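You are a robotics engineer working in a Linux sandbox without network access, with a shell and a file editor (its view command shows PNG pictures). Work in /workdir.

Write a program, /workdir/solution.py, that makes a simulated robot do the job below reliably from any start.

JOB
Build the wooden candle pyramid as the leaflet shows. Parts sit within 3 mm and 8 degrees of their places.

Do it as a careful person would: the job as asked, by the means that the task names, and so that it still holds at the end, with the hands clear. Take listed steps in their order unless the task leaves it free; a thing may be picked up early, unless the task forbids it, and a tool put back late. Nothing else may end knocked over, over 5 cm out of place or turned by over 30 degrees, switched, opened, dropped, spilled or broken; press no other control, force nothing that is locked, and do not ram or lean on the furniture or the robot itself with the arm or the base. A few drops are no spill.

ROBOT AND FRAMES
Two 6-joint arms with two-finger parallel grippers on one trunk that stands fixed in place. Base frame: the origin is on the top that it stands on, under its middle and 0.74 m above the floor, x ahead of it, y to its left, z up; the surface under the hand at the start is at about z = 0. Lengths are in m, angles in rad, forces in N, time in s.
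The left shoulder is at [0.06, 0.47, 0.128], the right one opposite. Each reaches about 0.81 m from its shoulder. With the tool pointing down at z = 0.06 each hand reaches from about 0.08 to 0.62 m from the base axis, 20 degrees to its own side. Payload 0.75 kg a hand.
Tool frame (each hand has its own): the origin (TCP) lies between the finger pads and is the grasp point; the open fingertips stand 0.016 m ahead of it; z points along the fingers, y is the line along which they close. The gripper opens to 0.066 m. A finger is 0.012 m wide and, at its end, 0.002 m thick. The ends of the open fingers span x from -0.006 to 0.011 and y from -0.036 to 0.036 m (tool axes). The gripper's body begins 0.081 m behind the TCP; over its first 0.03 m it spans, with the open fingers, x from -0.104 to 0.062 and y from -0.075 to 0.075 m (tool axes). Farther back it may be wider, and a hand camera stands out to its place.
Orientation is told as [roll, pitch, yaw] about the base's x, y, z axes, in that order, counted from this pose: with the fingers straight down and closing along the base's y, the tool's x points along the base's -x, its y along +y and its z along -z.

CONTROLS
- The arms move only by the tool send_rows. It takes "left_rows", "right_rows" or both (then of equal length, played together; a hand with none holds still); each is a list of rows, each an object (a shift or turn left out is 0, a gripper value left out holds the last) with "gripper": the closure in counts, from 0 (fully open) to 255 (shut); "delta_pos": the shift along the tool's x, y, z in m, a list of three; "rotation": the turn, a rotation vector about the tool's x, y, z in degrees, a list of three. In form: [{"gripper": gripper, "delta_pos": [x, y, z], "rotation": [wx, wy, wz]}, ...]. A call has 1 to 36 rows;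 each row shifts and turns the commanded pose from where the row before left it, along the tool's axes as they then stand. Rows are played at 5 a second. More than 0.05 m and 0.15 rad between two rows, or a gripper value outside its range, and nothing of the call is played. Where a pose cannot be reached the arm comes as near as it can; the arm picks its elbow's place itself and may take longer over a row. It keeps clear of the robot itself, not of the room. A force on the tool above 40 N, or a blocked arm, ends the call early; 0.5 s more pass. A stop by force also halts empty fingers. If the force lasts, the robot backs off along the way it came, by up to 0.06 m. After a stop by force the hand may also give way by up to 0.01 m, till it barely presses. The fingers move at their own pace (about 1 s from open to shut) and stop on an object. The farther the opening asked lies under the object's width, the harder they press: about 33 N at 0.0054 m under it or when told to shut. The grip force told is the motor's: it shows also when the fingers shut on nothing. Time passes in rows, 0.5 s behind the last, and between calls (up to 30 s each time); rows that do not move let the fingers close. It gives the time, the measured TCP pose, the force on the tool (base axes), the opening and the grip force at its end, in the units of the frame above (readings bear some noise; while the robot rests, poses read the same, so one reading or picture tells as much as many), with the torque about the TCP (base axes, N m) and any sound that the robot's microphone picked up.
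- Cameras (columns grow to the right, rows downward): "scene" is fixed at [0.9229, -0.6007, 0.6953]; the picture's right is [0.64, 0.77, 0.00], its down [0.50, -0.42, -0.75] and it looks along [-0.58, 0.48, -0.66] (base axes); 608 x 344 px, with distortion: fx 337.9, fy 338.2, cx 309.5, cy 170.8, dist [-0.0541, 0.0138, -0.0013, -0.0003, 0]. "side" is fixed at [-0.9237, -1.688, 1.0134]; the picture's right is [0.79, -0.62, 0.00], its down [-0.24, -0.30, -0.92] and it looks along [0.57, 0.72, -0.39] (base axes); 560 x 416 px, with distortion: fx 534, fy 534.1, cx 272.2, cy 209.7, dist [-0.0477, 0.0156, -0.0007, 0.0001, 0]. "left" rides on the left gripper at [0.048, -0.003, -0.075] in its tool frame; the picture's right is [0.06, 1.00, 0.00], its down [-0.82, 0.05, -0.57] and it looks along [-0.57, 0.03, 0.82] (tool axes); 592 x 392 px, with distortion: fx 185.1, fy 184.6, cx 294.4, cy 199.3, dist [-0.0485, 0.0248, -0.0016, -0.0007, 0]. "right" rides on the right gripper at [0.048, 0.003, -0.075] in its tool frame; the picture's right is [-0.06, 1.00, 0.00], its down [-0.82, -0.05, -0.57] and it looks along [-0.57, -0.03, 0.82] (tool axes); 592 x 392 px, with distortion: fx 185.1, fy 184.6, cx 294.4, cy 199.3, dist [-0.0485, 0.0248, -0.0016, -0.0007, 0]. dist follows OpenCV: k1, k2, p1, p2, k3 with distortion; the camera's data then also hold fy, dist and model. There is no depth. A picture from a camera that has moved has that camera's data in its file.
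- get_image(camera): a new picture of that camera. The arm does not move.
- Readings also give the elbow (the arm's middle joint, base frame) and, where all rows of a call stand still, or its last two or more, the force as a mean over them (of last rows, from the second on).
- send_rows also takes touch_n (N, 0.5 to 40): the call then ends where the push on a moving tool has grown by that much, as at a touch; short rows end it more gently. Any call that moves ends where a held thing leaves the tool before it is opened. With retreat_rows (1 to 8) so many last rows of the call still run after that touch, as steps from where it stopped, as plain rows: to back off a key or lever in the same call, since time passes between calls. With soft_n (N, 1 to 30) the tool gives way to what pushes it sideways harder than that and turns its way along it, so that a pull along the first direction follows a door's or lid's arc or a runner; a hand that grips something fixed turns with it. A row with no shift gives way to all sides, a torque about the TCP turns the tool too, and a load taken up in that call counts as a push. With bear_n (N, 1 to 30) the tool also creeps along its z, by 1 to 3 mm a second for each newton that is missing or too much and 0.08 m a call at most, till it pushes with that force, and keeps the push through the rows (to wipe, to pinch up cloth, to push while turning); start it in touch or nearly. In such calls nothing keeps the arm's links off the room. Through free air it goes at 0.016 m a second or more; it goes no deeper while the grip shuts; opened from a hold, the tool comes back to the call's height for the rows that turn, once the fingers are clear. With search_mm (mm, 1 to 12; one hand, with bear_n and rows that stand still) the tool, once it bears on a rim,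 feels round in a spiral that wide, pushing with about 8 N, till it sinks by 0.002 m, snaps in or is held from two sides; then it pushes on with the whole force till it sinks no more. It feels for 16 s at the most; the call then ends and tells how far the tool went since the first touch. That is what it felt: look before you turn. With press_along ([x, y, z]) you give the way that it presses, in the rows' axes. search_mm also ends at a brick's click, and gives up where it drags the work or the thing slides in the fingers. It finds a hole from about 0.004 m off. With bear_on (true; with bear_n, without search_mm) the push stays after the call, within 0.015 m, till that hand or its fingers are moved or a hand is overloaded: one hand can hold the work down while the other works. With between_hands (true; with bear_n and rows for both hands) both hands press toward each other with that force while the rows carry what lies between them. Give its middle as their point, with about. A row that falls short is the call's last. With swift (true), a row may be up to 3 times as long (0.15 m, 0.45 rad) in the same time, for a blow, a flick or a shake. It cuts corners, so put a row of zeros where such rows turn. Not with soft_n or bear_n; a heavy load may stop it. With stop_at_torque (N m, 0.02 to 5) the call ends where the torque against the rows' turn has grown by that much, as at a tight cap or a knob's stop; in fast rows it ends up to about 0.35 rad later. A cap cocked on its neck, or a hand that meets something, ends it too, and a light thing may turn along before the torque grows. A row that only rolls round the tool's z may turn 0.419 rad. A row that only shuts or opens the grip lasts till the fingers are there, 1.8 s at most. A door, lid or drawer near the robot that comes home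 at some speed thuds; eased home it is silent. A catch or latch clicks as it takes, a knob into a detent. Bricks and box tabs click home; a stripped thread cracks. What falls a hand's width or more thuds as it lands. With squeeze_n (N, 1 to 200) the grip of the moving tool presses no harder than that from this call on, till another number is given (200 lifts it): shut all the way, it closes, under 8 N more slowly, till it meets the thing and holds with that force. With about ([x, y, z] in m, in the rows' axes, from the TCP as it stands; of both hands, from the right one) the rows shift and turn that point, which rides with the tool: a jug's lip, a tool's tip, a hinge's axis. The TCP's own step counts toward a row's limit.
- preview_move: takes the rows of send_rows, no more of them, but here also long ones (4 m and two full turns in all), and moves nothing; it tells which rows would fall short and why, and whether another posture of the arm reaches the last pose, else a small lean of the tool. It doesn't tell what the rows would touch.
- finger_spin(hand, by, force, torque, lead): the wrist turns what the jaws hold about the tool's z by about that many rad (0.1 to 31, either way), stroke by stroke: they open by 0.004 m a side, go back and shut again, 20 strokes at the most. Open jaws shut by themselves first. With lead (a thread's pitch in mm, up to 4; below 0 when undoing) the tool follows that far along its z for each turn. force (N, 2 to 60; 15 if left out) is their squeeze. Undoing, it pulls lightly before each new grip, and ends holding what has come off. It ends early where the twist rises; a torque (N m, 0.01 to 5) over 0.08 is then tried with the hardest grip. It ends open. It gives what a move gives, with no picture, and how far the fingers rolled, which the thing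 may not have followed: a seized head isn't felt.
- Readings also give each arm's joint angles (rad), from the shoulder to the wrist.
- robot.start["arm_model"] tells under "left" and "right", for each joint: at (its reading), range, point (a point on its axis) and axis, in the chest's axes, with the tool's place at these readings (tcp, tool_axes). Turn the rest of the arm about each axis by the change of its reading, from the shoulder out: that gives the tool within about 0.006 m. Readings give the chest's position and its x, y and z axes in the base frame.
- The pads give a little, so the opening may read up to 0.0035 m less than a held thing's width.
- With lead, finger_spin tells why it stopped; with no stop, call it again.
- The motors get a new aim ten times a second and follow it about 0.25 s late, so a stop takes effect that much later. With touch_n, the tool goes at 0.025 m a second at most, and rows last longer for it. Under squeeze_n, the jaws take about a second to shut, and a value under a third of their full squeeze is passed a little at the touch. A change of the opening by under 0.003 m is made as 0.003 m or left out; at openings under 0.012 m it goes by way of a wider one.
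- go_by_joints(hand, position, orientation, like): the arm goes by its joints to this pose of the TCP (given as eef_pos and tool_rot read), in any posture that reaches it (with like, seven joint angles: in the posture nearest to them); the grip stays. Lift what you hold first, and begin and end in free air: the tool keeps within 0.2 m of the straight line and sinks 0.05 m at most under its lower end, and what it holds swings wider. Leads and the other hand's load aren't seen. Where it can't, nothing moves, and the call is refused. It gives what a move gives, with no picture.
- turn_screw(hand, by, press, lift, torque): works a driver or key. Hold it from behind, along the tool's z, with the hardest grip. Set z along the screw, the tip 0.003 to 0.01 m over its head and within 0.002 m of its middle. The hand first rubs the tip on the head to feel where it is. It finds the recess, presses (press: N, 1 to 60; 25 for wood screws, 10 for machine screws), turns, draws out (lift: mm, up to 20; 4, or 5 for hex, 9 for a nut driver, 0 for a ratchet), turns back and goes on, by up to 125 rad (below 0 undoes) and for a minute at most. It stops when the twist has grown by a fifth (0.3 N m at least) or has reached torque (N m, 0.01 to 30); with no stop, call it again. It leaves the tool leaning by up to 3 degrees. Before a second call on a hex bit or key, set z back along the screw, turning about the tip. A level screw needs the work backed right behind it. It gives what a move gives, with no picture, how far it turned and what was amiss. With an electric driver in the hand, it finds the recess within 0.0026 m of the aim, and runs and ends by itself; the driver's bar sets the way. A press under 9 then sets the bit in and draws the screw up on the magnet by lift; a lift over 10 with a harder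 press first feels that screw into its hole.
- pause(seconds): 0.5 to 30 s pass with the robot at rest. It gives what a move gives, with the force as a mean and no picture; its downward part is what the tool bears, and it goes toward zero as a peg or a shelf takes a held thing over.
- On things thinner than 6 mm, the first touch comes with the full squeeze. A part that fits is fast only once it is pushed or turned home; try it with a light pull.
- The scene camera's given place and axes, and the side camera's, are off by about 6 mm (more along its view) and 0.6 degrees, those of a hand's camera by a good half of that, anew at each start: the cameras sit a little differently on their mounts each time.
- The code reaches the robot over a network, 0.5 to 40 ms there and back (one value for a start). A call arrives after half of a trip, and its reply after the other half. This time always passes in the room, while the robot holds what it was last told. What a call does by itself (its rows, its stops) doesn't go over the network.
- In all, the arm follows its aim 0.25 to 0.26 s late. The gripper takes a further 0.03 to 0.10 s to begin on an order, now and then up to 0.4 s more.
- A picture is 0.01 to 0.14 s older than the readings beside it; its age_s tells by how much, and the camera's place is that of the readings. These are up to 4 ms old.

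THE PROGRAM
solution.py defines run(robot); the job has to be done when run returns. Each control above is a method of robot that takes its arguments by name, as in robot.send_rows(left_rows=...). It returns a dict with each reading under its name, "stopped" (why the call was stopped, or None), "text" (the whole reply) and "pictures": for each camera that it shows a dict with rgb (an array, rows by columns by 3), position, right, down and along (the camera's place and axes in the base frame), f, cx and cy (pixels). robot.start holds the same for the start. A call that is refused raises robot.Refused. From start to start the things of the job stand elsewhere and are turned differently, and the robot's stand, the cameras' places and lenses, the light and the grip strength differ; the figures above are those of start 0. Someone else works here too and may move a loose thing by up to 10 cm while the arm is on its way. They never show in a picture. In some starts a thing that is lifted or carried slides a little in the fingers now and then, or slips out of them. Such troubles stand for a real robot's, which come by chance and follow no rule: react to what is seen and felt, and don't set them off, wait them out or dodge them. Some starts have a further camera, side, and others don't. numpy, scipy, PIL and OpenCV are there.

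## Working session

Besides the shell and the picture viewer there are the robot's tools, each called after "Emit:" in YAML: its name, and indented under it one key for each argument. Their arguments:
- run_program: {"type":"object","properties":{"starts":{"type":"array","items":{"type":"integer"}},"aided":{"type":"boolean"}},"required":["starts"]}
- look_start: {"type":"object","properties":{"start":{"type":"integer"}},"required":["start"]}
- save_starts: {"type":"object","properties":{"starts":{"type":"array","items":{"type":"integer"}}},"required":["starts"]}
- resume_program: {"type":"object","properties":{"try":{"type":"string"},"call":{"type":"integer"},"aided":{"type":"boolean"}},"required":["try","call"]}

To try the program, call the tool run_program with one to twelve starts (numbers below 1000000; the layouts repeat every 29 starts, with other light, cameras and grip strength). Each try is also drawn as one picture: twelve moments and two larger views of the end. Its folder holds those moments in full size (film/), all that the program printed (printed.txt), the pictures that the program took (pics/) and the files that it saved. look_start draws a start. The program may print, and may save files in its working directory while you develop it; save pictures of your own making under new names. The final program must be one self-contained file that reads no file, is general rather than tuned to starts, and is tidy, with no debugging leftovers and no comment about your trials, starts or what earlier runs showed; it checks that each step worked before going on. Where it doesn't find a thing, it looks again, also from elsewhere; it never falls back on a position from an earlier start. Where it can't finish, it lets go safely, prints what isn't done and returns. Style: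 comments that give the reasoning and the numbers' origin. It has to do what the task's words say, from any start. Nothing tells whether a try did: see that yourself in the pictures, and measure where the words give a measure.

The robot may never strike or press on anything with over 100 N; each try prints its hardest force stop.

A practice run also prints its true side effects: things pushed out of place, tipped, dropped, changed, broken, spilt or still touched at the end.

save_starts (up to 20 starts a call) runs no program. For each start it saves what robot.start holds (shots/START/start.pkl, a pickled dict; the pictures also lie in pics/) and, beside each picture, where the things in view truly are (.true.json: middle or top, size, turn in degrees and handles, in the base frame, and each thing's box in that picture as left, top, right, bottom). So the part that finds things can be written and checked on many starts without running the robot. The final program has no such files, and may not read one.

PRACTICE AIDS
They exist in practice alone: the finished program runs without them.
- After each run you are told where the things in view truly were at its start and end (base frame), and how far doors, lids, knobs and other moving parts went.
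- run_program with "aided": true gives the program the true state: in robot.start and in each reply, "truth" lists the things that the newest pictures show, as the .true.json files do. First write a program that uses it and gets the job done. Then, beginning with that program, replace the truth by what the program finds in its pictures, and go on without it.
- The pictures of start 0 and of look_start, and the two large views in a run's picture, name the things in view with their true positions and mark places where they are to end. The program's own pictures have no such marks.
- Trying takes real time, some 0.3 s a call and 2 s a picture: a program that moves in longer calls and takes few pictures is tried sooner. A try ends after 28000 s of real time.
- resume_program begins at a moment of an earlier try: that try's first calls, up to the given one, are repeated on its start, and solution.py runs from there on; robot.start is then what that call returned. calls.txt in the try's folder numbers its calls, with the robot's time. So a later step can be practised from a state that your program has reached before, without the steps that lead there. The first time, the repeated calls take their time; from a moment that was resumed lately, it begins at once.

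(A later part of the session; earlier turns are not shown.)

```bash
cd /workdir; cat src/00_head.py src/10_shape.py src/12_parts.py
```

```text
"""Builds the wooden candle pyramid with two soft arms and their hand cameras."""
import os

for _pool in ("OPENBLAS_NUM_THREADS", "OMP_NUM_THREADS"):
    os.environ.setdefault(_pool, "1")  # the matrices here are small; threads only cost time

import cv2
import numpy as np
from scipy.spatial import ConvexHull, cKDTree
from scipy.spatial.transform import Rotation

cv2.setNumThreads(1)
MM = 1e-3
DEG = np.pi / 180
UP = np.array([0.0, 0.0, 1.0])


class Trouble(Exception):
    """A step did not work out; the message says which."""


# ---------------------------------------------------------------------------- poses (4 x 4)

def pose(p=(0, 0, 0), R=np.eye(3)):
    p, R = np.asarray(p, float), np.asarray(R, float)
    T = np.zeros(np.broadcast_shapes(p.shape[:-1], R.shape[:-2]) + (4, 4))
    T[..., :3, :3], T[..., :3, 3], T[..., 3, 3] = R, p, 1
    return T


def shift(x=0.0, y=0.0, z=0.0):
    return pose(np.stack(np.broadcast_arrays(x, y, z), -1))


def turn(axis, angle):
    """Turn about the x, y or z axis (0, 1, 2); the angle may be an array."""
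    T = pose(np.zeros(np.shape(angle) + (3,)))
    i, j = (axis + 1) % 3, (axis + 2) % 3
    T[..., i, i] = T[..., j, j] = np.cos(angle)
    T[..., j, i] = np.sin(angle)
    T[..., i, j] = -T[..., j, i]
    return T


def inv(T):
    R = np.swapaxes(T[..., :3, :3], -1, -2)
    return pose(-(R @ T[..., :3, 3:])[..., 0], R)


def apply(T, P):
    return P @ np.swapaxes(T[..., :3, :3], -1, -2) + (T[:3, 3] if T.ndim == 2 else T[..., None, :3, 3])


def unit(v):
    return v / np.maximum(np.linalg.norm(v, axis=-1, keepdims=True), 1e-12)


def motion(d):
    """The pose for six numbers: a shift and a rotation vector."""
    d = np.asarray(d, float)
    return pose(d[..., :3], Rotation.from_rotvec(d[..., 3:]).as_matrix())


def change(A, B):
    """The six numbers that lead from pose A to pose B, in A's axes."""
    D = inv(A) @ B
    return np.concatenate([D[..., :3, 3], Rotation.from_matrix(D[..., :3, :3]).as_rotvec()], -1)


def heading(T):
    return np.arctan2(T[1, 0], T[0, 0])


def lean(T):
    """Angle between a pose's z axis and the vertical."""
    return np.arccos(np.clip(T[..., 2, 2], -1, 1))


# ---------------------------------------------------------------------------- solids

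class Shape:
    """A solid given in mm: lathes (centre, profile of (radius, height) from bottom to top), convex hulls
    (their corners) and marks (outlines of holes in level faces). It knows its edges, what it hides from an
    eye, and how far points are from it."""

    STEP = 2.5   # mm between edge points
    CELL = 0.5   # mm, grid of the lathes' distance tables
    PAD = 30.0   # mm by which these tables reach beyond the lathe

    def __init__(self, lathes=(), hulls=(), marks=()):
        self.rows, self.cones, self.flanks = [], [], []
        self.tables, self.planes, self.pieces = [], [], []  # pieces: points all over each convex piece
        for centre, profile in lathes:
            self.add_lathe(centre, np.array(profile, float))
        first = len(self.rows)
        for corners in hulls:
            self.add_hull(np.array(corners, float))
        for k, line in enumerate(self.rows[first:], first):  # an edge is none where another piece covers one of its faces
            at, step = line[:, :3], 0.4 * (line[:, 6:9] - line[:, 9:12])
            self.rows[k] = line[(self.distance((at + step) * MM) > 0) & (self.distance((at - step) * MM) > 0)]
        for outline in marks:
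            for a, b in zip(np.array(outline, float), np.roll(outline, 1, 0)):
                self.add_line(a, b, UP, UP, mark=True)
        rows = np.vstack(self.rows)
        self.points, self.tangents, self.normal1, self.normal2 = rows[:, :3] * MM, rows[:, 3:6], rows[:, 6:9], rows[:, 9:12]
        self.crease = ((self.normal1 * self.normal2).sum(1) < 0.72) | (rows[:, 12] > 0)  # over 44 degrees shows
        self.cones = np.reshape(self.cones, (-1, 6)) * MM
        self.flanks = np.reshape(self.flanks, (-1, 7)) * [MM, MM, MM, MM, 1, 1, 1]
        self.middle = (self.points.min(0) + self.points.max(0)) / 2
        self.radius = np.linalg.norm(self.points - self.middle, axis=1).max() + 2 * MM
        self.surface = np.vstack([self.points, *self.pieces])
        self.corners = np.array(np.meshgrid(*zip(self.surface.min(0), self.surface.max(0)))).reshape(3, -1).T
        self.skin = thinned(self.surface, 5 * MM)

    def add_line(self, a, b, normal1, normal2, mark=False):
        n = max(1, round(np.linalg.norm(b - a) / self.STEP))
        along = (np.arange(n)[:, None] + 0.5) / n
        self.rows.append(np.c_[a + along * (b - a), np.tile(np.r_[unit(b - a), normal1, normal2, mark], (n, 1))])

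    def add_lathe(self, centre, profile):
        sides = np.diff(profile, axis=0)
        normals = np.vstack([[0, 1], unit(sides[:, ::-1] * [1, -1]), [0, 1]])
        for i, (r, z) in enumerate(profile):
            if r > 0.3:
                n = int(np.clip(2 * np.pi * r / self.STEP, 16, 110))
                angle = (np.arange(n) + 0.5 * (i % 2)) * 2 * np.pi / n
                c, s, one = np.cos(angle), np.sin(angle), np.ones(n)
                faces = [np.c_[m[0] * c, m[0] * s, m[1] * one] for m in normals[i:i + 2]]
                self.rows.append(np.c_[centre[0] + r * c, centre[1] + r * s, z * one, -s, c, 0 * c, faces[0], faces[1], 0 * c])
        for start, side, normal in zip(profile, sides, normals[1:]):
            self.cones.append([*centre, *start, *(start + side)])
            n = max(1, round(np.linalg.norm(side) / self.STEP)) if normal[0] > 0.05 else 0
            rings = np.linspace(start, start + side, 2 + int(np.linalg.norm(side) / 3))
            self.pieces.append(np.vstack([level(centre + circle(r, 3 + int(2 * r)), z) for r, z in rings]) * MM)
            self.flanks += [[*centre, *(start + (k + 0.5) / n * side), *normal, way] for k in range(n) for way in (-1, 1)]
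        low = profile[:, 1].min() - self.PAD
        cells = np.round((np.vstack([[0, profile[0, 1]], profile, [0, profile[-1, 1]]]) - [0, low]) / self.CELL).astype(np.int32)
        free = np.ones(cells.max(0)[::-1] + int(self.PAD / self.CELL), np.uint8)
        cv2.fillPoly(free, [cells], 0)
        self.tables.append((np.r_[centre, low] * MM, cv2.distanceTransform(free, cv2.DIST_L2, 5) * self.CELL * MM))

    def add_hull(self, corners):
        hull = ConvexHull(corners)
        n = 1 + min(30, int(np.ptp(corners, axis=0).max() / 3))
        shares = np.array([(i, j, n - i - j) for i in range(n + 1) for j in range(n + 1 - i)]) / n
        self.pieces.append(thinned(np.vstack([corners, *(shares @ corners[hull.simplices])]) * MM, 2 * MM))
        planes = np.array([p for i, p in enumerate(hull.equations) if not np.isclose(hull.equations[:i], p, atol=2e-3).all(1).any()])
        self.planes.append(planes * [1, 1, 1, MM])
        on = np.abs(corners @ planes[:, :3].T + planes[:, 3]) < 0.02
        for i in range(len(corners)):
            for j in range(i):
                shared = planes[on[i] & on[j], :3]
                if len(shared) > 1:
                    self.add_line(corners[i], corners[j], shared[0], shared[1])

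    def edges(self, eye):
        """Edge points that face the eye: places, directions, outward normals, and which are outlines."""
        sight = eye - self.points
        front1, front2 = (sight * self.normal1).sum(1) > 0, (sight * self.normal2).sum(1) > 0
        outline = front1 != front2
        shown = outline | (self.crease & front1)
        x, y, r, z, nr, nz, way = self.flanks.T  # a lathe's flank shows where the sight line grazes it
        graze = (nr * r - nz * (eye[2] - z)) / (nr * np.hypot(eye[0] - x, eye[1] - y) + 1e-12)
        angle = np.arctan2(eye[1] - y, eye[0] - x) + way * np.arccos(np.clip(graze, -1, 1))
        c, s, keep = np.cos(angle), np.sin(angle), np.abs(graze) < 1
        return (np.vstack([self.points[shown], np.c_[x + r * c, y + r * s, z][keep]]),
                np.vstack([self.tangents[shown], np.c_[-nz * c, -nz * s, nr][keep]]),
                np.vstack([unit(self.normal1 + self.normal2)[shown], np.c_[nr * c, nr * s, nz][keep]]),
                np.r_[outline[shown], np.ones(keep.sum(), bool)])

    def hides(self, eye, points):
        """Which points lie behind the solid (by over 0.8 mm, so that its own edges still show)."""
        hidden = np.zeros(len(points), bool)
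        far = np.linalg.norm(points - eye, axis=1)
        rays, middle = (points - eye) / far[:, None], self.middle - eye
        along = rays @ middle
        near = (middle @ middle - along ** 2 < self.radius ** 2) & (along - self.radius < far)
        if not near.any():
            return hidden
        rays, far = rays[near], far[near, None] - 0.8 * MM
        hit = np.zeros(len(rays), bool)
        dx, dy, dz = rays.T[:, :, None]
        with np.errstate(all="ignore"):
            level = self.cones[:, 3] == self.cones[:, 5]
            x, y, r0, z0, r1, z1 = self.cones[level].T
            t = (z0 - eye[2]) / dz
            r = np.hypot(eye[0] - x + t * dx, eye[1] - y + t * dy)
            hit |= ((t > 0) & (t < far) & ((r - r0) * (r - r1) < 0)).any(1)
            x, y, r0, z0, r1, z1 = self.cones[~level].T
            ox, oy, slope = eye[0] - x, eye[1] - y, (r1 - r0) / (z1 - z0)
            r = r0 + slope * (eye[2] - z0)
            a, b = dx * dx + dy * dy - (slope * dz) ** 2, ox * dx + oy * dy - r * slope * dz
            root = np.sqrt(b * b - a * (ox * ox + oy * oy - r * r))
            for t in ((-b - root) / a, (-b + root) / a):
                z = eye[2] + t * dz
                hit |= ((t > 0) & (t < far) & ((z - z0) * (z - z1) < 0)).any(1)
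            for planes in self.planes:
                rate = rays @ planes[:, :3].T
                t = -(planes[:, :3] @ eye + planes[:, 3] + 0.02 * MM) / rate
                enter, leave = np.where(rate < 0, t, 0).max(1), np.where(rate >= 0, t, 9).min(1)
                hit |= (enter < leave) & (enter < far[:, 0])
        hidden[near] = hit
        return hidden

    def distance(self, points):
        """Distance from the solid: zero or less inside, and never more than the true one."""
        best = np.full(len(points), np.inf)
        for origin, table in self.tables:
            p = (points - origin) / (self.CELL * MM)
            cell = np.stack([p[:, 2], np.hypot(p[:, 0], p[:, 1])])
            inside = np.clip(np.round(cell), 0, np.array(table.shape)[:, None] - 1).astype(int)
            beyond = np.hypot(*(cell - inside)) * self.CELL * MM
            best = np.minimum(best, np.hypot(table[inside[0], inside[1]], beyond))
        for planes in self.planes:
            best = np.minimum(best, (points @ planes[:, :3].T + planes[:, 3]).max(1))
        return best


def thinned(points, spacing):
    """The first point in each cell of a grid."""
    return points[np.unique(np.floor(points / spacing), axis=0, return_index=True)[1]]


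def circle(radius, count, first=0.0):
    angles = first + np.arange(count) * 2 * np.pi / count
    return np.c_[radius * np.cos(angles), radius * np.sin(angles)]


def prism(outline, z0, z1):
    return np.array([(x, y, z) for z in (z0, z1) for x, y in outline], float)


def rectangle(x0, x1, y0, y1):
    return [(x0, y0), (x1, y0), (x1, y1), (x0, y1)]


def level(outline, z):
    return np.array([(x, y, z) for x, y in outline], float)


def tube(outer, inner, bottom, top):
    return [(outer, bottom), (outer, top), (inner, top), (inner, bottom + 0.1), (0, bottom + 0.1)]


def solid(*profile):
    """A lathe about the origin, closed at both ends."""
    return (0, 0), [(0, profile[0][1]), *profile, (0, profile[-1][1])]


# Sizes in mm, measured by fitting these solids to close pictures. Each part stands on z = 0.
SOCKETS, CUPS, RINGS = circle(68, 3), circle(83, 3, np.pi / 3), circle(30, 3)
BLADE = [(23.9, -7), (73.8, -19.9), (84.7, -12), (84.7, 12), (73.8, 19.9), (23.9, 7)]
PITCH = shift(z=8.1) @ turn(0, 28.5 * DEG)  # the blade's plane in its vane
RAY = np.array([(x, y, z) for y in (-3.3, 3.3) for x, z in ((0, 0), (4.4, 6.07), (0, 16.8), (-4.4, 6.07))])
SHAPES = {
    "base": Shape([solid((101, 0), (103, 5), (103, 12.3), (100, 18.1)), ((0, 0), [(2.5, 18.1), (2.5, 25.6), (0, 25.6)])]
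                  + [(c, tube(12.9, 8.05, 18.1, 31)) for c in SOCKETS]
                  + [(c, [(16, 18.1), (16, 19)] + tube(10.15, 7.05, 19, 30)) for c in CUPS]),
    "turntable": Shape([solid((46, 10), (46, 16.2)), solid((4.05, 16.2), (4.05, 150)), solid((12, 0), (12, 10))]
                       + [(c, tube(12.4, 9.1, 16.2, 22)) for c in RINGS]),
    "tree": Shape([solid((8.2, 0), (8.2, 9), (11.7, 9.6), (11.9, 18.1), (9.6, 22.9), (10.05, 30.2), (8.2, 32.8), (0.6, 52))]),
    "snowman": Shape([solid((8.5, 0), (8.5, 8.2), (7.2, 10), (11.6, 16.1), (11.6, 24.4), (7.1, 30.6), (8.5, 34.2),
                            (8.8, 43.6), (8.9, 44.1), (5.3, 44.1), (5.3, 52))]),
    "bell": Shape([solid((8, 0), (8, 8), (11.7, 9.9), (12.1, 12.5), (9.5, 19.3), (9.4, 33.6), (7.1, 39.3), (2.9, 41.7),
                         (4, 45.6), (2, 48))]),
    "pillar": Shape([solid((7.7, 0), (7.8, 15.8), (7.2, 23.7), (6.5, 35.6), (7.7, 48), (7.9, 85), (6.1, 92.2), (7.95, 99.7),
                           (7.95, 108.6), (3.8, 108.6), (3.8, 122))]),
    "candle": Shape([solid((6.7, 0), (6.7, 63.2), (3.5, 68), (1.5, 70))]),
    "yoke": Shape([solid((21, 0), (21, 14))],
                  [apply(turn(2, k * 120 * DEG), prism(rectangle(10, 81.1, -10.9, 10.9), 0, 11.5)) for k in range(3)],
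                  [level(circle(4.9, 16), 14)] + [level(c + circle(4.75, 16), 11.5) for c in SOCKETS]),
    "hub": Shape([solid((9, 0), (9, 16), (31, 16), (31, 38)), ((0, 0), tube(8, 4.1, 38, 48))], (),
                 [apply(turn(2, k * 60 * DEG), level(rectangle(15.9, 26.15, -2.6, 2.6), 38)) for k in range(6)]),
    # A vane's origin lies on its peg's axis, in the underside of its bar; x leads out along the blade.
    "vane": Shape(hulls=[np.vstack([prism(rectangle(-5, 5, -2.4, 2.4), -16, 0), level(rectangle(-3.7, 3.7, -1.3, 1.3), -18)]),
                         prism(rectangle(-5, 33.7, -3.85, 3.85), 0, 14), apply(PITCH, prism(BLADE, -1.3, 1.3))]),
    "star": Shape([solid((3.7, 0), (3.7, 23))], [apply(shift(z=30.4) @ turn(1, k * 72 * DEG), RAY) for k in range(5)]),
    "holder": Shape([solid((22, 0), (22, 4.3)), ((0, 0), tube(9.7, 4.3, 4.3, 13.2))]),
    "rail": Shape((), [prism(rectangle(-12, 36, -141, 141), 8, 26), prism(rectangle(-14, 36, -141, 141), 0, 8)],
                  [level(rectangle(-5.5, 5.5, y - 3.3, y + 3.3), 26) for y in range(-125, 126, 50)]),
    "leaflet": Shape(hulls=[[(x, y, z) for y in (-210, 210) for x, z in ((0, 0), (3, 0), (144, 265.5), (147, 265.5))],
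                            prism(rectangle(3, 200, -210, 210), 0, 3)]),
    "rack": Shape([((x, y), tube(12.75, 8.7, 8, 17.8)) for x in (-30, 30) for y in (-60, 0, 60)],
                  [prism(rectangle(-51.7, 51.7, -84.7, 84.7), 0, 8)]),
}
COLOURS = dict(base="brown", hub="brown", turntable="pale", vane="birch", pillar="pale", rack="wood", rail="wood", holder="wood",
               yoke="red", candle="red", bell="yellow", star="yellow", tree="green", snowman="grey", leaflet="white", tips="black")

# The hand, in the fingers' frame. A finger's y counts from the plane of its pad: TIP is the outline that
# its own camera sees, FINGER holds all of it.
TIP = np.array([(8.2, 0, 17.5), (-1.25, 0, 17.5), (18.4, 6, -31.6), (-26.2, 6.8, -56), (18.4, 21, -31.6), (-26.2, 29, -56)])
FINGER = np.array([(8.6, -0.4, 18), (-1.7, -0.4, 18), (8.6, 2.6, 18), (-1.7, 2.6, 18), (19, 5.5, -31), (-27, 6, -56),
                   (19, 22, -31), (-27, 30, -56), (23, 5, -83), (-21, 5, -83), (23, 43, -83), (-21, 43, -83), (22, 42, -46), (-21, 42, -46)])
SHAPES["tips"] = Shape(hulls=[(TIP + [0, 33, 0]) * [1, s, 1] for s in (-1, 1)])
FINGERS = [(s, Shape(hulls=[FINGER * [1, s, 1]])) for s in (-1, 1)]
PALM = Shape([solid((42, -235), (42, -111))],
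             [prism(rectangle(-35, 35, -75, 75), -111, -81), prism(rectangle(-104, 0, -24, 24), -135, -81),
              prism(rectangle(0, 62, -20, 20), -110, -78)])
LINK = Shape([solid((40, -30), (40, 330))])  # an upper arm or a forearm, along z
FOOT = Shape([solid((105, 0), (105, 15), (80, 20), (80, 160))], [prism(rectangle(-215, 0, -60, 60), 0, 60)])
MAST = Shape([solid((50, 0), (50, 60), (30, 80), (30, 600))])
FIXTURES = [(FOOT, shift(0.06, 0.47)), (FOOT, shift(0.06, -0.47)), (MAST, shift(-0.04) @ turn(1, -0.15))]


class Body:
    """A thing with its own pose: on the table, on a parent that it moves with, or in the fingers of a holder."""

    def __init__(self, kind, own, parent=None):
        self.kind, self.shape = kind, SHAPES[kind]
        self.own, self.parent, self.holder = own, parent, None
        self.seated = False

    @property
    def place(self):
        return self.holder.hand() @ self.own if self.holder else self.parent.place @ self.own if self.parent else self.own

    @property
    def chain(self):
        """The body and all that carry it."""
        return [self] + (self.parent.chain if self.parent else [])

    def attach(self, parent=None, holder=None):
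        """Change what carries the body; it stays where it is."""
        place = self.place
        if self.holder:
            self.holder.held = None
        if holder:
            holder.held = self
        self.own, self.parent, self.holder = np.eye(4), parent, holder
        self.own = inv(self.place) @ place
```

```bash
cd /workdir; cat src/20_vision.py src/30_arm.py
```

```text
# ---------------------------------------------------------------------------- seeing

TABLE_COLOUR = np.array([110.0, 150.0, 122.0])  # pictures are balanced so that the green top has this colour
RANDOM = np.random.default_rng(0)


def cross_matrix(p):
    return np.cross(np.eye(3), p)


def spread(frame, mm, degrees):
    """Turns standard normal numbers into small motions of a body: with these deviations along and about the
    axes of `frame`, which is given in the body's axes."""
    R, p = frame[:3, :3], frame[:3, 3]
    sizes = np.r_[np.broadcast_to(mm, 3) * MM, np.broadcast_to(degrees, 3) * DEG]
    return np.block([[R, cross_matrix(p) @ R], [np.zeros((3, 3)), R]]) * sizes


def upright_spread(T, mm, degrees, about=(0, 0, 0)):
    """The same with the base frame's axes, for a body at T, turning about a point of the body."""
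    return spread(pose(about, T[:3, :3].T), mm, degrees)


class View:
    """What a hand's camera sees at the joints q, from the pose C, and what stands in its way. Without a
    picture it serves to judge a viewpoint."""

    def __init__(self, arm, q, bodies, other, picture=None):
        self.arm, self.q, self.bodies, self.mate = arm, q, bodies, None
        data = arm.robot.start["pictures"][arm.side] if picture is None else picture
        self.f, self.c = np.array([data["f"], data["fy"]]), np.array([data["cx"], data["cy"]])
        self.lens, self.size = np.array(data["dist"], float), np.array(np.shape(data["rgb"])[1::-1])
        if picture is not None:
            rgb = np.asarray(picture["rgb"], np.float32)
            some = rgb[:220:4, ::4].reshape(-1, 3)  # the fingers fill the rest
            green = some[(some[:, 1] > 1.06 * some[:, 0]) & (some[:, 1] > some[:, 2]) & (some[:, 1] > 45)]
            if len(green) > 600:
                arm.gain = TABLE_COLOUR / np.median(green, 0)
            self.image, self.fields = rgb * arm.gain.astype(np.float32), {}
        self.C = self.expected = arm.camera(q)
        # A calibrated arm's error at the work, 0.12 m before the camera.
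        self.spread = spread(shift(z=0.12), 0.6, 0.2)
        self.other_hand = other.hand()
        self.near_screens = [(shape, inv(arm.eye) @ shift(y=s * arm.gap / 2)) for s, shape in FINGERS]
        self.far_screens = [(shape, shift(y=s * other.gap / 2)) for s, shape in FINGERS] + [(PALM, np.eye(4))]

    @property
    def hand(self):
        return self.C @ inv(self.arm.eye)

    def seen(self, body):
        """The body's pose in the camera's frame."""
        if body.holder is self.arm:
            return inv(self.arm.eye) @ body.own
        if body.holder:
            return inv(self.C) @ (self.mate.hand if self.mate else self.other_hand) @ body.own
        return inv(self.C) @ body.place

    def project(self, P):
        x, y = (P[..., i] / np.maximum(P[..., 2], 1e-4) for i in (0, 1))
        k1, k2, p1, p2, _ = self.lens
        r2 = np.minimum(x * x + y * y, 4)
        radial = 1 + r2 * (k1 + r2 * k2)
        return np.stack([x * radial + 2 * p1 * x * y + p2 * (r2 + 2 * x * x),
                         y * radial + p1 * (r2 + 2 * y * y) + 2 * p2 * x * y], -1) * self.f + self.c

    def covers(self, P, uv):
        """Within the picture, less its far corners, where the lens model no longer holds."""
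        return (P[:, 2] > 0.02) & (np.hypot(P[:, 0], P[:, 1]) < 1.35 * P[:, 2]) & ((uv > 4) & (uv < self.size - 5)).all(1)

    def unhidden(self, P, bodies):
        other = inv(self.C) @ (self.mate.hand if self.mate else self.other_hand)
        screens = [(b.shape, self.seen(b)) for b in bodies] + [(shape, other @ T) for shape, T in self.far_screens]
        free = np.ones(len(P), bool)
        for shape, T in self.near_screens + screens:
            T = inv(T)
            free[free] = ~shape.hides(T[:3, 3], apply(T, P[free]))
        return free

    def edges(self, bodies, screens=None):
        """For each body the edge points that should show: body point, pixel, normal in the picture (outward
        on outlines), whether it is an outline, and a weight."""
        parts = []
        for k, body in enumerate(bodies):
            T = self.seen(body)
            points, tangents, outward, outline = body.shape.edges(inv(T)[:3, 3])
            parts.append(np.c_[points, apply(T, points), tangents @ T[:3, :3].T, outward @ T[:3, :3].T, outline, np.full(len(points), k)])
        rows = np.vstack(parts)
        rows = rows[self.covers(rows[:, 3:6], self.project(rows[:, 3:6]))]
        screens = self.bodies if screens is None else screens
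        rows = rows[self.unhidden(rows[:, 3:6], list(bodies) + [b for b in screens if b not in bodies])]
        P = rows[:, 3:6]
        uv = self.project(P)
        along = self.project(P + Shape.STEP * MM * rows[:, 6:9]) - uv
        normal = unit(along[:, ::-1] * [-1, 1])
        normal *= np.where(((self.project(P + 1e-4 * rows[:, 9:12]) - uv) * normal).sum(1) < 0, -1, 1)[:, None]
        weight = np.minimum(np.linalg.norm(along, axis=1) / 3, 1)  # points closer than 3 px tell the same
        i, j = cKDTree(uv).query_pairs(3.6, output_type="ndarray").T
        across = np.abs(((uv[j] - uv[i]) * normal[i]).sum(1))
        blurred = (across > 0.7) & (across < 2.6) & (np.abs((normal[i] * normal[j]).sum(1)) > 0.8)
        weight[np.union1d(i[blurred], j[blurred])] *= 0.2  # edges this close run together in the picture
        return [(rows[m, :3], uv[m], normal[m], rows[m, 12] > 0, weight[m]) for m in rows[:, 13] == np.arange(len(bodies))[:, None]]

    def sample(self, image, uv, how=cv2.INTER_LINEAR):
        uv = uv.astype(np.float32)
        return cv2.remap(image, uv[..., 0], uv[..., 1], how, borderMode=cv2.BORDER_REPLICATE)

    def steps(self, uv, normal, reach):
        """The four strongest colour steps across each edge point: their offsets (px) and strengths."""
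        offsets = np.arange(-reach - 1.5, reach + 1.51, 0.5)
        line = uv[:, None] + offsets[:, None] * normal[:, None]
        profile = sum(self.sample(self.image, line + k * normal[:, None, ::-1] * [-1, 1], cv2.INTER_CUBIC) for k in (-1, 0, 1)) / 3
        slope = np.sqrt(((profile[:, 2:] - profile[:, :-2]) ** 2).mean(2))
        a, b, c = slope[:, :-2], slope[:, 1:-1], slope[:, 2:]
        strength = np.where((b > a) & (b >= c), b, 0)
        at = offsets[2:-2] + 0.25 * (a - c) / np.minimum(a - 2 * b + c, -1e-6)
        order = np.argsort(-strength, axis=1)[:, :4]
        return np.take_along_axis(at, order, 1), np.take_along_axis(strength, order, 1)

    def field(self, colour, blur):
        """Per pixel: the edges' doubled direction (which averages out in clutter) and the likeness to a colour."""
        if "edges" not in self.fields:
            smooth = cv2.GaussianBlur(self.image, (0, 0), 0.9)
            gx, gy = cv2.Sobel(smooth, -1, 1, 0) / 8, cv2.Sobel(smooth, -1, 0, 1) / 8
            xx, xy, yy = (gx * gx).sum(2), (gx * gy).sum(2), (gy * gy).sum(2)
            self.fields["edges"] = np.dstack([xx - yy, 2 * xy]) / (xx + yy + 120)[..., None]
        if (colour, blur) not in self.fields:
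            edges = cv2.GaussianBlur(self.fields["edges"], (0, 0), blur) * np.float32(np.hypot(1, blur / 1.5))
            self.fields[colour, blur] = np.dstack([edges, cv2.GaussianBlur(self.likeness(colour), (0, 0), blur)])
        return self.fields[colour, blur]

    def likeness(self, colour):
        return likeness(colour, cv2.GaussianBlur(self.image, (0, 0), 0.7))

    def open_to(self, bodies, hands=True):
        """Per pixel: 1 where neither a hand nor one of these bodies stands in the picture."""
        mask = np.ones(self.size[::-1], np.uint8)
        other = inv(self.C) @ self.other_hand
        screens = self.near_screens + [(shape, other @ T) for shape, T in self.far_screens]
        screens += [(shape, inv(self.C) @ T) for shape, T in FIXTURES]
        for shape, T in screens * hands + [(b.shape, self.seen(b)) for b in bodies]:
            for piece in shape.pieces:
                P = apply(T, piece)
                P = P[(P[:, 2] > 0.005) & (np.hypot(P[:, 0], P[:, 1]) < 2.5 * P[:, 2])]
                if len(P) > 2:
                    cv2.fillConvexPoly(mask, cv2.convexHull(np.round(self.project(P)).astype(np.int32)), 0)
        return cv2.erode(mask, np.ones((3, 3)))


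def above(x, limit, width):
    return np.clip(0.5 + 0.5 * (x - limit) / width, 0, 1)


def likeness(colour, image):
    """How well each pixel suits a colour, 0 to 1. The limits lie between the clusters of the parts' pixels,
    in log ratios of the channels, which shadows hardly change."""
    r, g, b = np.log(np.moveaxis(image, -1, 0) + 12)
    warm, yellow, light = r - g, g - b, (r + g + b) / 3
    wood = above(warm, -0.17, 0.05) * above(-warm, -0.42, 0.08) * above(-yellow, -0.75, 0.1) * above(light, 4.15, 0.2)
    return {"black": lambda: above(-g, -4.2, 0.25),
            "table": lambda: above(-warm, 0.17, 0.05) * above(yellow, 0.08, 0.04),
            "green": lambda: above(yellow - warm, 0.72, 0.12) * above(-warm, 0.3, 0.1),
            "red": lambda: above(warm - 0.5 * yellow, 0.24, 0.1),
            "yellow": lambda: above(yellow - warm, 0.54, 0.1) * above(warm, -0.14, 0.06) * above(yellow, 0.5, 0.1),
            "white": lambda: wood * above(-yellow, -0.25, 0.05) * above(-warm, -0.04, 0.05) * above(light, 4.6, 0.2),
            "grey": lambda: above(warm, -0.14, 0.05) * above(-warm, -0.06, 0.05) * above(-yellow, -0.28, 0.06),
            "pale": lambda: wood * above(yellow - 2 * warm, 0.2, 0.09) * above(yellow, 0.15, 0.05),
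            "birch": lambda: wood * above(-warm, -0.13, 0.13),
            "brown": lambda: wood * above(2 * warm - yellow, -0.14, 0.09),
            "wood": lambda: wood * above(yellow + warm, 0.14, 0.06)}[colour]()


def search(views, body, motions, starts=None, count=700):
    """Random search for a body about its pose, or about each of several, with normal numbers put through
    `motions`. It narrows in from a blurred picture to a sharp one and returns the best score."""
    results = []
    for start in [body.own] if starts is None else starts:
        body.own = start
        sights, size = [], 1.0
        for view in views:
            (points, uv, normal, outline, weight), = view.edges([body])
            if len(points) > 5:
                some = RANDOM.choice(len(points), min(len(points), 110), replace=False, p=weight / weight.sum())
                T = view.seen(body)
                sights.append((view, T, points[some], normal[some], outline[some], weight.sum() ** 0.5))
                moved = view.project(apply(T @ motion(RANDOM.normal(size=(20, 6)) @ motions.T), points[some]))
                size = max(size, np.median(np.abs(moved - uv[some])) * 1.5)
        best, scale, top = np.zeros((1, 6)), 1.0, -1.0
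        while sights and scale * size > 0.45:
            blur = 5.0 if scale * size > 12 else 2.5 if scale * size > 4 else 1.0
            n = count if scale == 1 else count // 3
            tries = np.vstack([best, best[RANDOM.integers(len(best), size=n)] + scale * RANDOM.normal(size=(n, 6))])
            moves, score = motion(tries @ motions.T), -0.004 * (tries ** 2).sum(1)
            for view, T, points, normal, outline, share in sights:
                uv, field = view.project(apply(T @ moves, points)), view.field(COLOURS[body.kind], blur)
                value = view.sample(field, uv)
                value = (value[..., 0] * (normal[:, 0] ** 2 - normal[:, 1] ** 2) + value[..., 1] * 2 * normal[:, 0] * normal[:, 1]).mean(1)
                if outline.any():
                    across = normal[outline] * (1 + blur)
                    inner, outer = (view.sample(field, uv[:, outline] + s * across)[..., 2].mean(1) for s in (-1, 1))
                    value += 0.6 * inner - 0.3 * outer
                score += value * share / sum(s[-1] for s in sights)
            order = np.argsort(-score)
            best, top, scale = tries[order[:6]], score[order[0]], scale * 0.4
        results.append((top, start @ motion(motions @ best[0])))
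    results.sort(key=lambda r: -r[0])
    body.own = results[0][1]
    return results


def fit(views, free, stages=((5, 2.0), (3, 1.2), (3, 0.9))):
    """Fit bodies and cameras to the edges in the pictures.

    free maps each body to its spread about its present pose, or to (pose, spread). Each stage gives how far
    edges are sought and their scale in px. Returns for each body the share of its edges that were found and
    their number; view.firmness tells how well each camera is pinned down."""
    bodies = list(free)
    priors = [p if isinstance(p, tuple) else (b.own, p) for b, p in free.items()] + [(v.expected, v.spread) for v in views]
    slot = {item: np.arange(6 * k, 6 * k + 6) for k, item in enumerate(bodies + list(views))}
    weights = [np.linalg.inv(S @ S.T) for _, S in priors]
    for reach, scale in stages:
        matches = [(view, body, points, uv, normal, weight, *view.steps(uv, normal, reach))
                   for view in views for body, (points, uv, normal, _, weight) in zip(bodies, view.edges(bodies)) if len(points) > 2]
        for _ in range(3):
            A, b = np.zeros((6 * len(slot), 6 * len(slot))), np.zeros(6 * len(slot))
            found = {body: np.zeros(2) for body in bodies}
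            for view in views:
                view.firmness = np.zeros((6, 6))
            for view, body, points, uv, normal, weight, offsets, strength in matches:
                T = view.seen(body)
                P = apply(T, points)
                miss = offsets - ((view.project(P) - uv) * normal).sum(1)[:, None]
                trust = strength ** 2 / (strength ** 2 + 100) / (1 + (miss / scale) ** 2) ** 2
                pick = np.arange(len(P)), (trust * strength ** 0.3).argmax(1)
                miss, trust = miss[pick], trust[pick] * weight
                found[body] += trust.sum(), weight.sum()
                g = normal * view.f / P[:, 2:]
                g = np.c_[g, -(g * P[:, :2]).sum(1) / P[:, 2]]  # px of miss per m in the camera's frame

                def lever(frame):
                    g_there = g @ frame[:3, :3]
                    return np.c_[g_there, np.cross(apply(inv(frame), P), g_there)]

                columns = {link: lever(view.seen(link)) for link in body.chain if link in slot}
                if body.holder is not view.arm:
                    columns[view] = -lever(np.eye(4))
                    view.firmness += columns[view].T @ (columns[view] * trust[:, None]) / scale ** 2
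                    if body.holder and view.mate in slot:
                        columns[view.mate] = lever(inv(view.C) @ view.mate.C)
                J, at = np.hstack(list(columns.values())), np.concatenate([slot[item] for item in columns])
                A[np.ix_(at, at)] += J.T @ (J * trust[:, None]) / scale ** 2
                b[at] += J.T @ (trust * miss) / scale ** 2
            now = [body.own for body in bodies] + [view.C for view in views]
            for at, T, (T0, _), W in zip(slot.values(), now, priors, weights):
                A[np.ix_(at, at)] += W
                b[at] -= W @ change(T0, T)
            moves = motion(np.linalg.solve(A, b).reshape(-1, 6))
            for body, move in zip(bodies, moves):
                body.own = body.own @ move
            for view, move in zip(views, moves[len(bodies):]):
                view.C = view.C @ move
    return {body: (hit / max(total, 1), total) for body, (hit, total) in found.items()}


# ---------------------------------------------------------------------------- arms

# Link lengths and joint ranges from robot.start["arm_model"]; the ranges keep a margin, and the
# wrist stays bent one way, so that each pose has a single posture.
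UPPER, FORE, HAND = np.array([0.05955, 0.0, 0.3]), 0.3, 0.1997
LOWEST = np.array([-3.0, -1.7, 0.45, -2.6, 0.22, -2.95])
HIGHEST = np.array([3.0, 1.15, 2.95, 2.6, 2.1, 2.95])
FINGERS_DOWN = np.diag([-1.0, 1.0, -1.0, 1.0])  # the tool at roll = pitch = yaw = 0
# The hand cameras on their mounts as the task tells them (shift, rotation vector).
MOUNTS = {"left": motion([0.048, -0.0029, -0.0747, -0.4901, -0.4620, 1.4593]),
          "right": motion([0.048, 0.0029, -0.0747, -0.4688, -0.4981, 1.5739])}


class Arm:
    """One arm: its kinematics, what is known of their errors, and its motion.

    Joint vectors q are always in terms of the readings. hand(q) is where the fingers then truly are."""

    def __init__(self, robot, side):
        self.robot, self.side = robot, side
        self.sign = 1.0 if side == "left" else -1.0
        self.shoulder = np.array([0.06, 0.47 * self.sign, 0.128])
        self.eye = MOUNTS[side]     # the camera in the fingers' frame
        self.local = np.eye(4)      # what the last look showed of the error that remains at this place
        self.held = None
        self.gain = np.ones(3)      # colour balance of its camera
        self.trim = np.zeros(6)
        self.calibrate(np.zeros(18))
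        self.read(robot.start)
        self.aim = self.q

    def frames(self, q):
        """Elbow, wrist and tool poses of the ideal arm."""
        elbow = pose(self.shoulder) @ turn(2, q[..., 0]) @ turn(1, q[..., 1]) @ pose(UPPER) @ turn(1, q[..., 2])
        wrist = elbow @ shift(z=FORE) @ turn(2, q[..., 3]) @ turn(1, q[..., 4])
        return elbow, wrist, wrist @ turn(2, q[..., 5]) @ shift(z=HAND)

    def tool(self, q):
        return self.frames(q)[2]

    def inverse(self, T):
        """Joints of the ideal arm for tool poses; NaN out of reach."""
        w = T[..., :3, 3] - HAND * T[..., :3, 2] - self.shoulder
        out, upper, rake = np.hypot(w[..., 0], w[..., 1]), np.linalg.norm(UPPER), np.arctan2(UPPER[0], UPPER[2])
        c = (out ** 2 + w[..., 2] ** 2 - upper ** 2 - FORE ** 2) / (2 * upper * FORE)
        bend = np.arccos(np.where(np.abs(c) <= 1, c, np.nan))
        q0 = np.arctan2(w[..., 1], w[..., 0])
        q1 = np.arctan2(out, w[..., 2]) - np.arctan2(FORE * np.sin(bend), upper + FORE * c) - rake
        M = turn(1, -q1 - bend - rake) @ turn(2, -q0) @ T
        return np.stack([q0, q1, bend + rake, np.arctan2(M[..., 1, 2], M[..., 0, 2]),
                         np.arccos(np.clip(M[..., 2, 2], -1, 1)), np.arctan2(M[..., 2, 1], -M[..., 2, 0])], -1)

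    def calibrate(self, errors):
        """errors: the joints' zeros, the seat of the arm's foot and the seat of the camera (6 each)."""
        self.errors, self.zeros = errors, errors[:6]
        self.foot = pose(self.shoulder) @ motion(errors[6:12]) @ pose(-self.shoulder)
        self.mount = self.eye @ motion(errors[12:])

    def camera(self, q):
        return self.foot @ self.tool(q + self.zeros) @ self.mount

    def hand(self, q=None):
        return self.local @ self.camera(self.q if q is None else q) @ inv(self.eye)

    def joints(self, H):
        """Readings at which the fingers are at the poses H; NaN where the arm can't get there."""
        q = self.inverse(inv(self.local @ self.foot) @ H @ (self.eye @ inv(self.mount))) - self.zeros
        return np.where(((q > LOWEST) & (q < HIGHEST)).all(-1, keepdims=True), q, np.nan)

    def read(self, reply):
        R = Rotation.from_euler("xyz", reply[self.side + "_tool_rot"]).as_matrix()
        self.q = self.inverse(pose(reply[self.side + "_eef_pos"], R) @ FINGERS_DOWN)
        self.gap = reply[self.side + "_finger_gap"]
        self.force = np.array(reply[self.side + "_ft_force"])

    def order(self, q, way):
        """What to command so that the joints come to q, moving in the directions `way` (-1 to 1 each).

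        Each joint sags under its load and sticks within a band of friction. Both were measured by stepping
        to and fro at many postures: in mrad, with the shoulder's load in N m from the links' weights."""
        elbow, wrist, tool = (np.einsum("...i,...i", T[..., :2, 3] - self.shoulder[:2], turn(2, q[..., 0])[..., :2, 0])
                              for T in self.frames(q))
        load = (7.6 * elbow + 8.5 * wrist + 4.0 * tool)[..., None]
        shoulder = np.eye(6)[1]
        sag = np.array([0, 1.5, 6.8, 0, 1.5, 0]) + 3.2 * load * shoulder
        band = np.array([2.3, 8.2, 7.2, 2.6, 3.6, 3.0]) + 1.6 * np.abs(load) * shoulder
        return q + (band * way - sag) * 1e-3 + self.trim

    def sync(self):
        """Make the robot's commanded pose a known one, the one that holds the arm where it is."""
        self.trim = np.zeros(6)
        self.aim = self.order(self.q, 0)
        T = self.tool(self.aim) @ FINGERS_DOWN
        self.read(self.robot.go_by_joints(hand=self.side, position=T[:3, 3].tolist(),
                                          orientation=Rotation.from_matrix(T[:3, :3]).as_euler("xyz").tolist()))

    def solids(self):
        """The arm as an obstacle: shapes with their poses."""
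        elbow, wrist, _ = (self.foot @ T for T in self.frames(self.q + self.zeros))
        upper = elbow @ turn(1, np.arctan2(UPPER[0], UPPER[2]) - self.q[2] - self.zeros[2]) @ shift(z=-FORE)
        H = self.hand()
        return [(LINK, upper), (LINK, elbow), (PALM, H)] + [(shape, H @ shift(y=s * self.gap / 2)) for s, shape in FINGERS]

    def send(self, aims, grip=None, **options):
        """Play joint aims as rows. False if the robot cut them short."""
        for first in range(0, len(aims), 36):
            part = aims[first:first + 36]
            T = self.tool(np.vstack([self.aim, part]))
            rows = [{"delta_pos": d[:3].tolist(), "rotation": (d[3:] / DEG).tolist()} for d in change(T[:-1], T[1:])]
            if grip is not None:
                rows[0]["gripper"] = grip
            reply = self.robot.send_rows(**{self.side + "_rows": rows}, **options)
            self.read(reply)
            self.aim = part[-1]
            if reply["stopped"] or "out of reach" in reply["text"] or "would meet" in reply["text"]:
                self.sync()
                return False
        return True



    def follow(self, path, **options):
        """Move through these joints, one row each, and come to rest at the last."""
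        steps = np.diff(np.vstack([self.q, path]), axis=0)
        way = np.clip((steps + np.vstack([steps[1:], steps[-1:]])) / 0.003, -1, 1)
        aims = self.order(np.asarray(path), way)
        return self.send(np.vstack([aims, aims[-1], self.order(path[-1], 0.5 * way[-1])]), **options)

    def swing(self, stops, **options):
        """Go from one joint vector to the next, at up to 0.035 m and 0.12 rad a row, easing into each."""
        path, here = [], self.q
        for q in stops:
            T = self.tool(np.linspace(here, q, 13))
            steps = change(T[:-1], T[1:])
            rows = 12 * max(np.linalg.norm(steps[:, :3], axis=1).max() / 0.035, np.linalg.norm(steps[:, 3:], axis=1).max() / 0.12)
            pace = np.r_[0.5, np.ones(int(rows)), 0.6, 0.3, 0.1]
            path += list(here + np.outer(np.cumsum(pace) / pace.sum(), q - here))
            here = q
        self.trim = np.zeros(6)
        return self.follow(path, **options)

    def line(self, A, B, step):
        """Joints along the straight way from hand pose A to B, at most `step` apart; NaN where it can't be."""
        d = change(A, B)
        n = 1 + int(max(np.linalg.norm(d[:3]), 0.12 * np.linalg.norm(d[3:])) / step)
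        return self.joints(A @ motion(np.outer(np.arange(1, n + 1) / n, d)))

    def glide(self, H, step=8 * MM, **options):
        path = self.line(self.hand(), H, step)
        if np.isnan(path).any():
            raise Trouble(f"the {self.side} arm can't reach")
        return self.follow(path, **options)

    def settle(self, H, within=0.5 * MM, step=8 * MM):
        """Glide to H, then take up what friction leaves of the way."""
        self.glide(H, step)
        for _ in range(3):
            if np.linalg.norm(self.hand()[:3, 3] - H[:3, 3]) < within:
                break
            q = self.joints(H)
            self.trim = np.clip(self.trim + 0.4 * (q - self.q), -0.006, 0.006)
            self.follow([q])

    def grip(self, gap, rows=3, **options):
        """Open or shut the fingers where the arm stands; 0.262 mm a count."""
        self.send(np.tile(self.aim, (rows, 1)), grip=counts(gap), **options)


def counts(gap):
    return int(np.clip(round((0.066 - gap) / 0.000261), 0, 255)) if gap > 0 else 255
```

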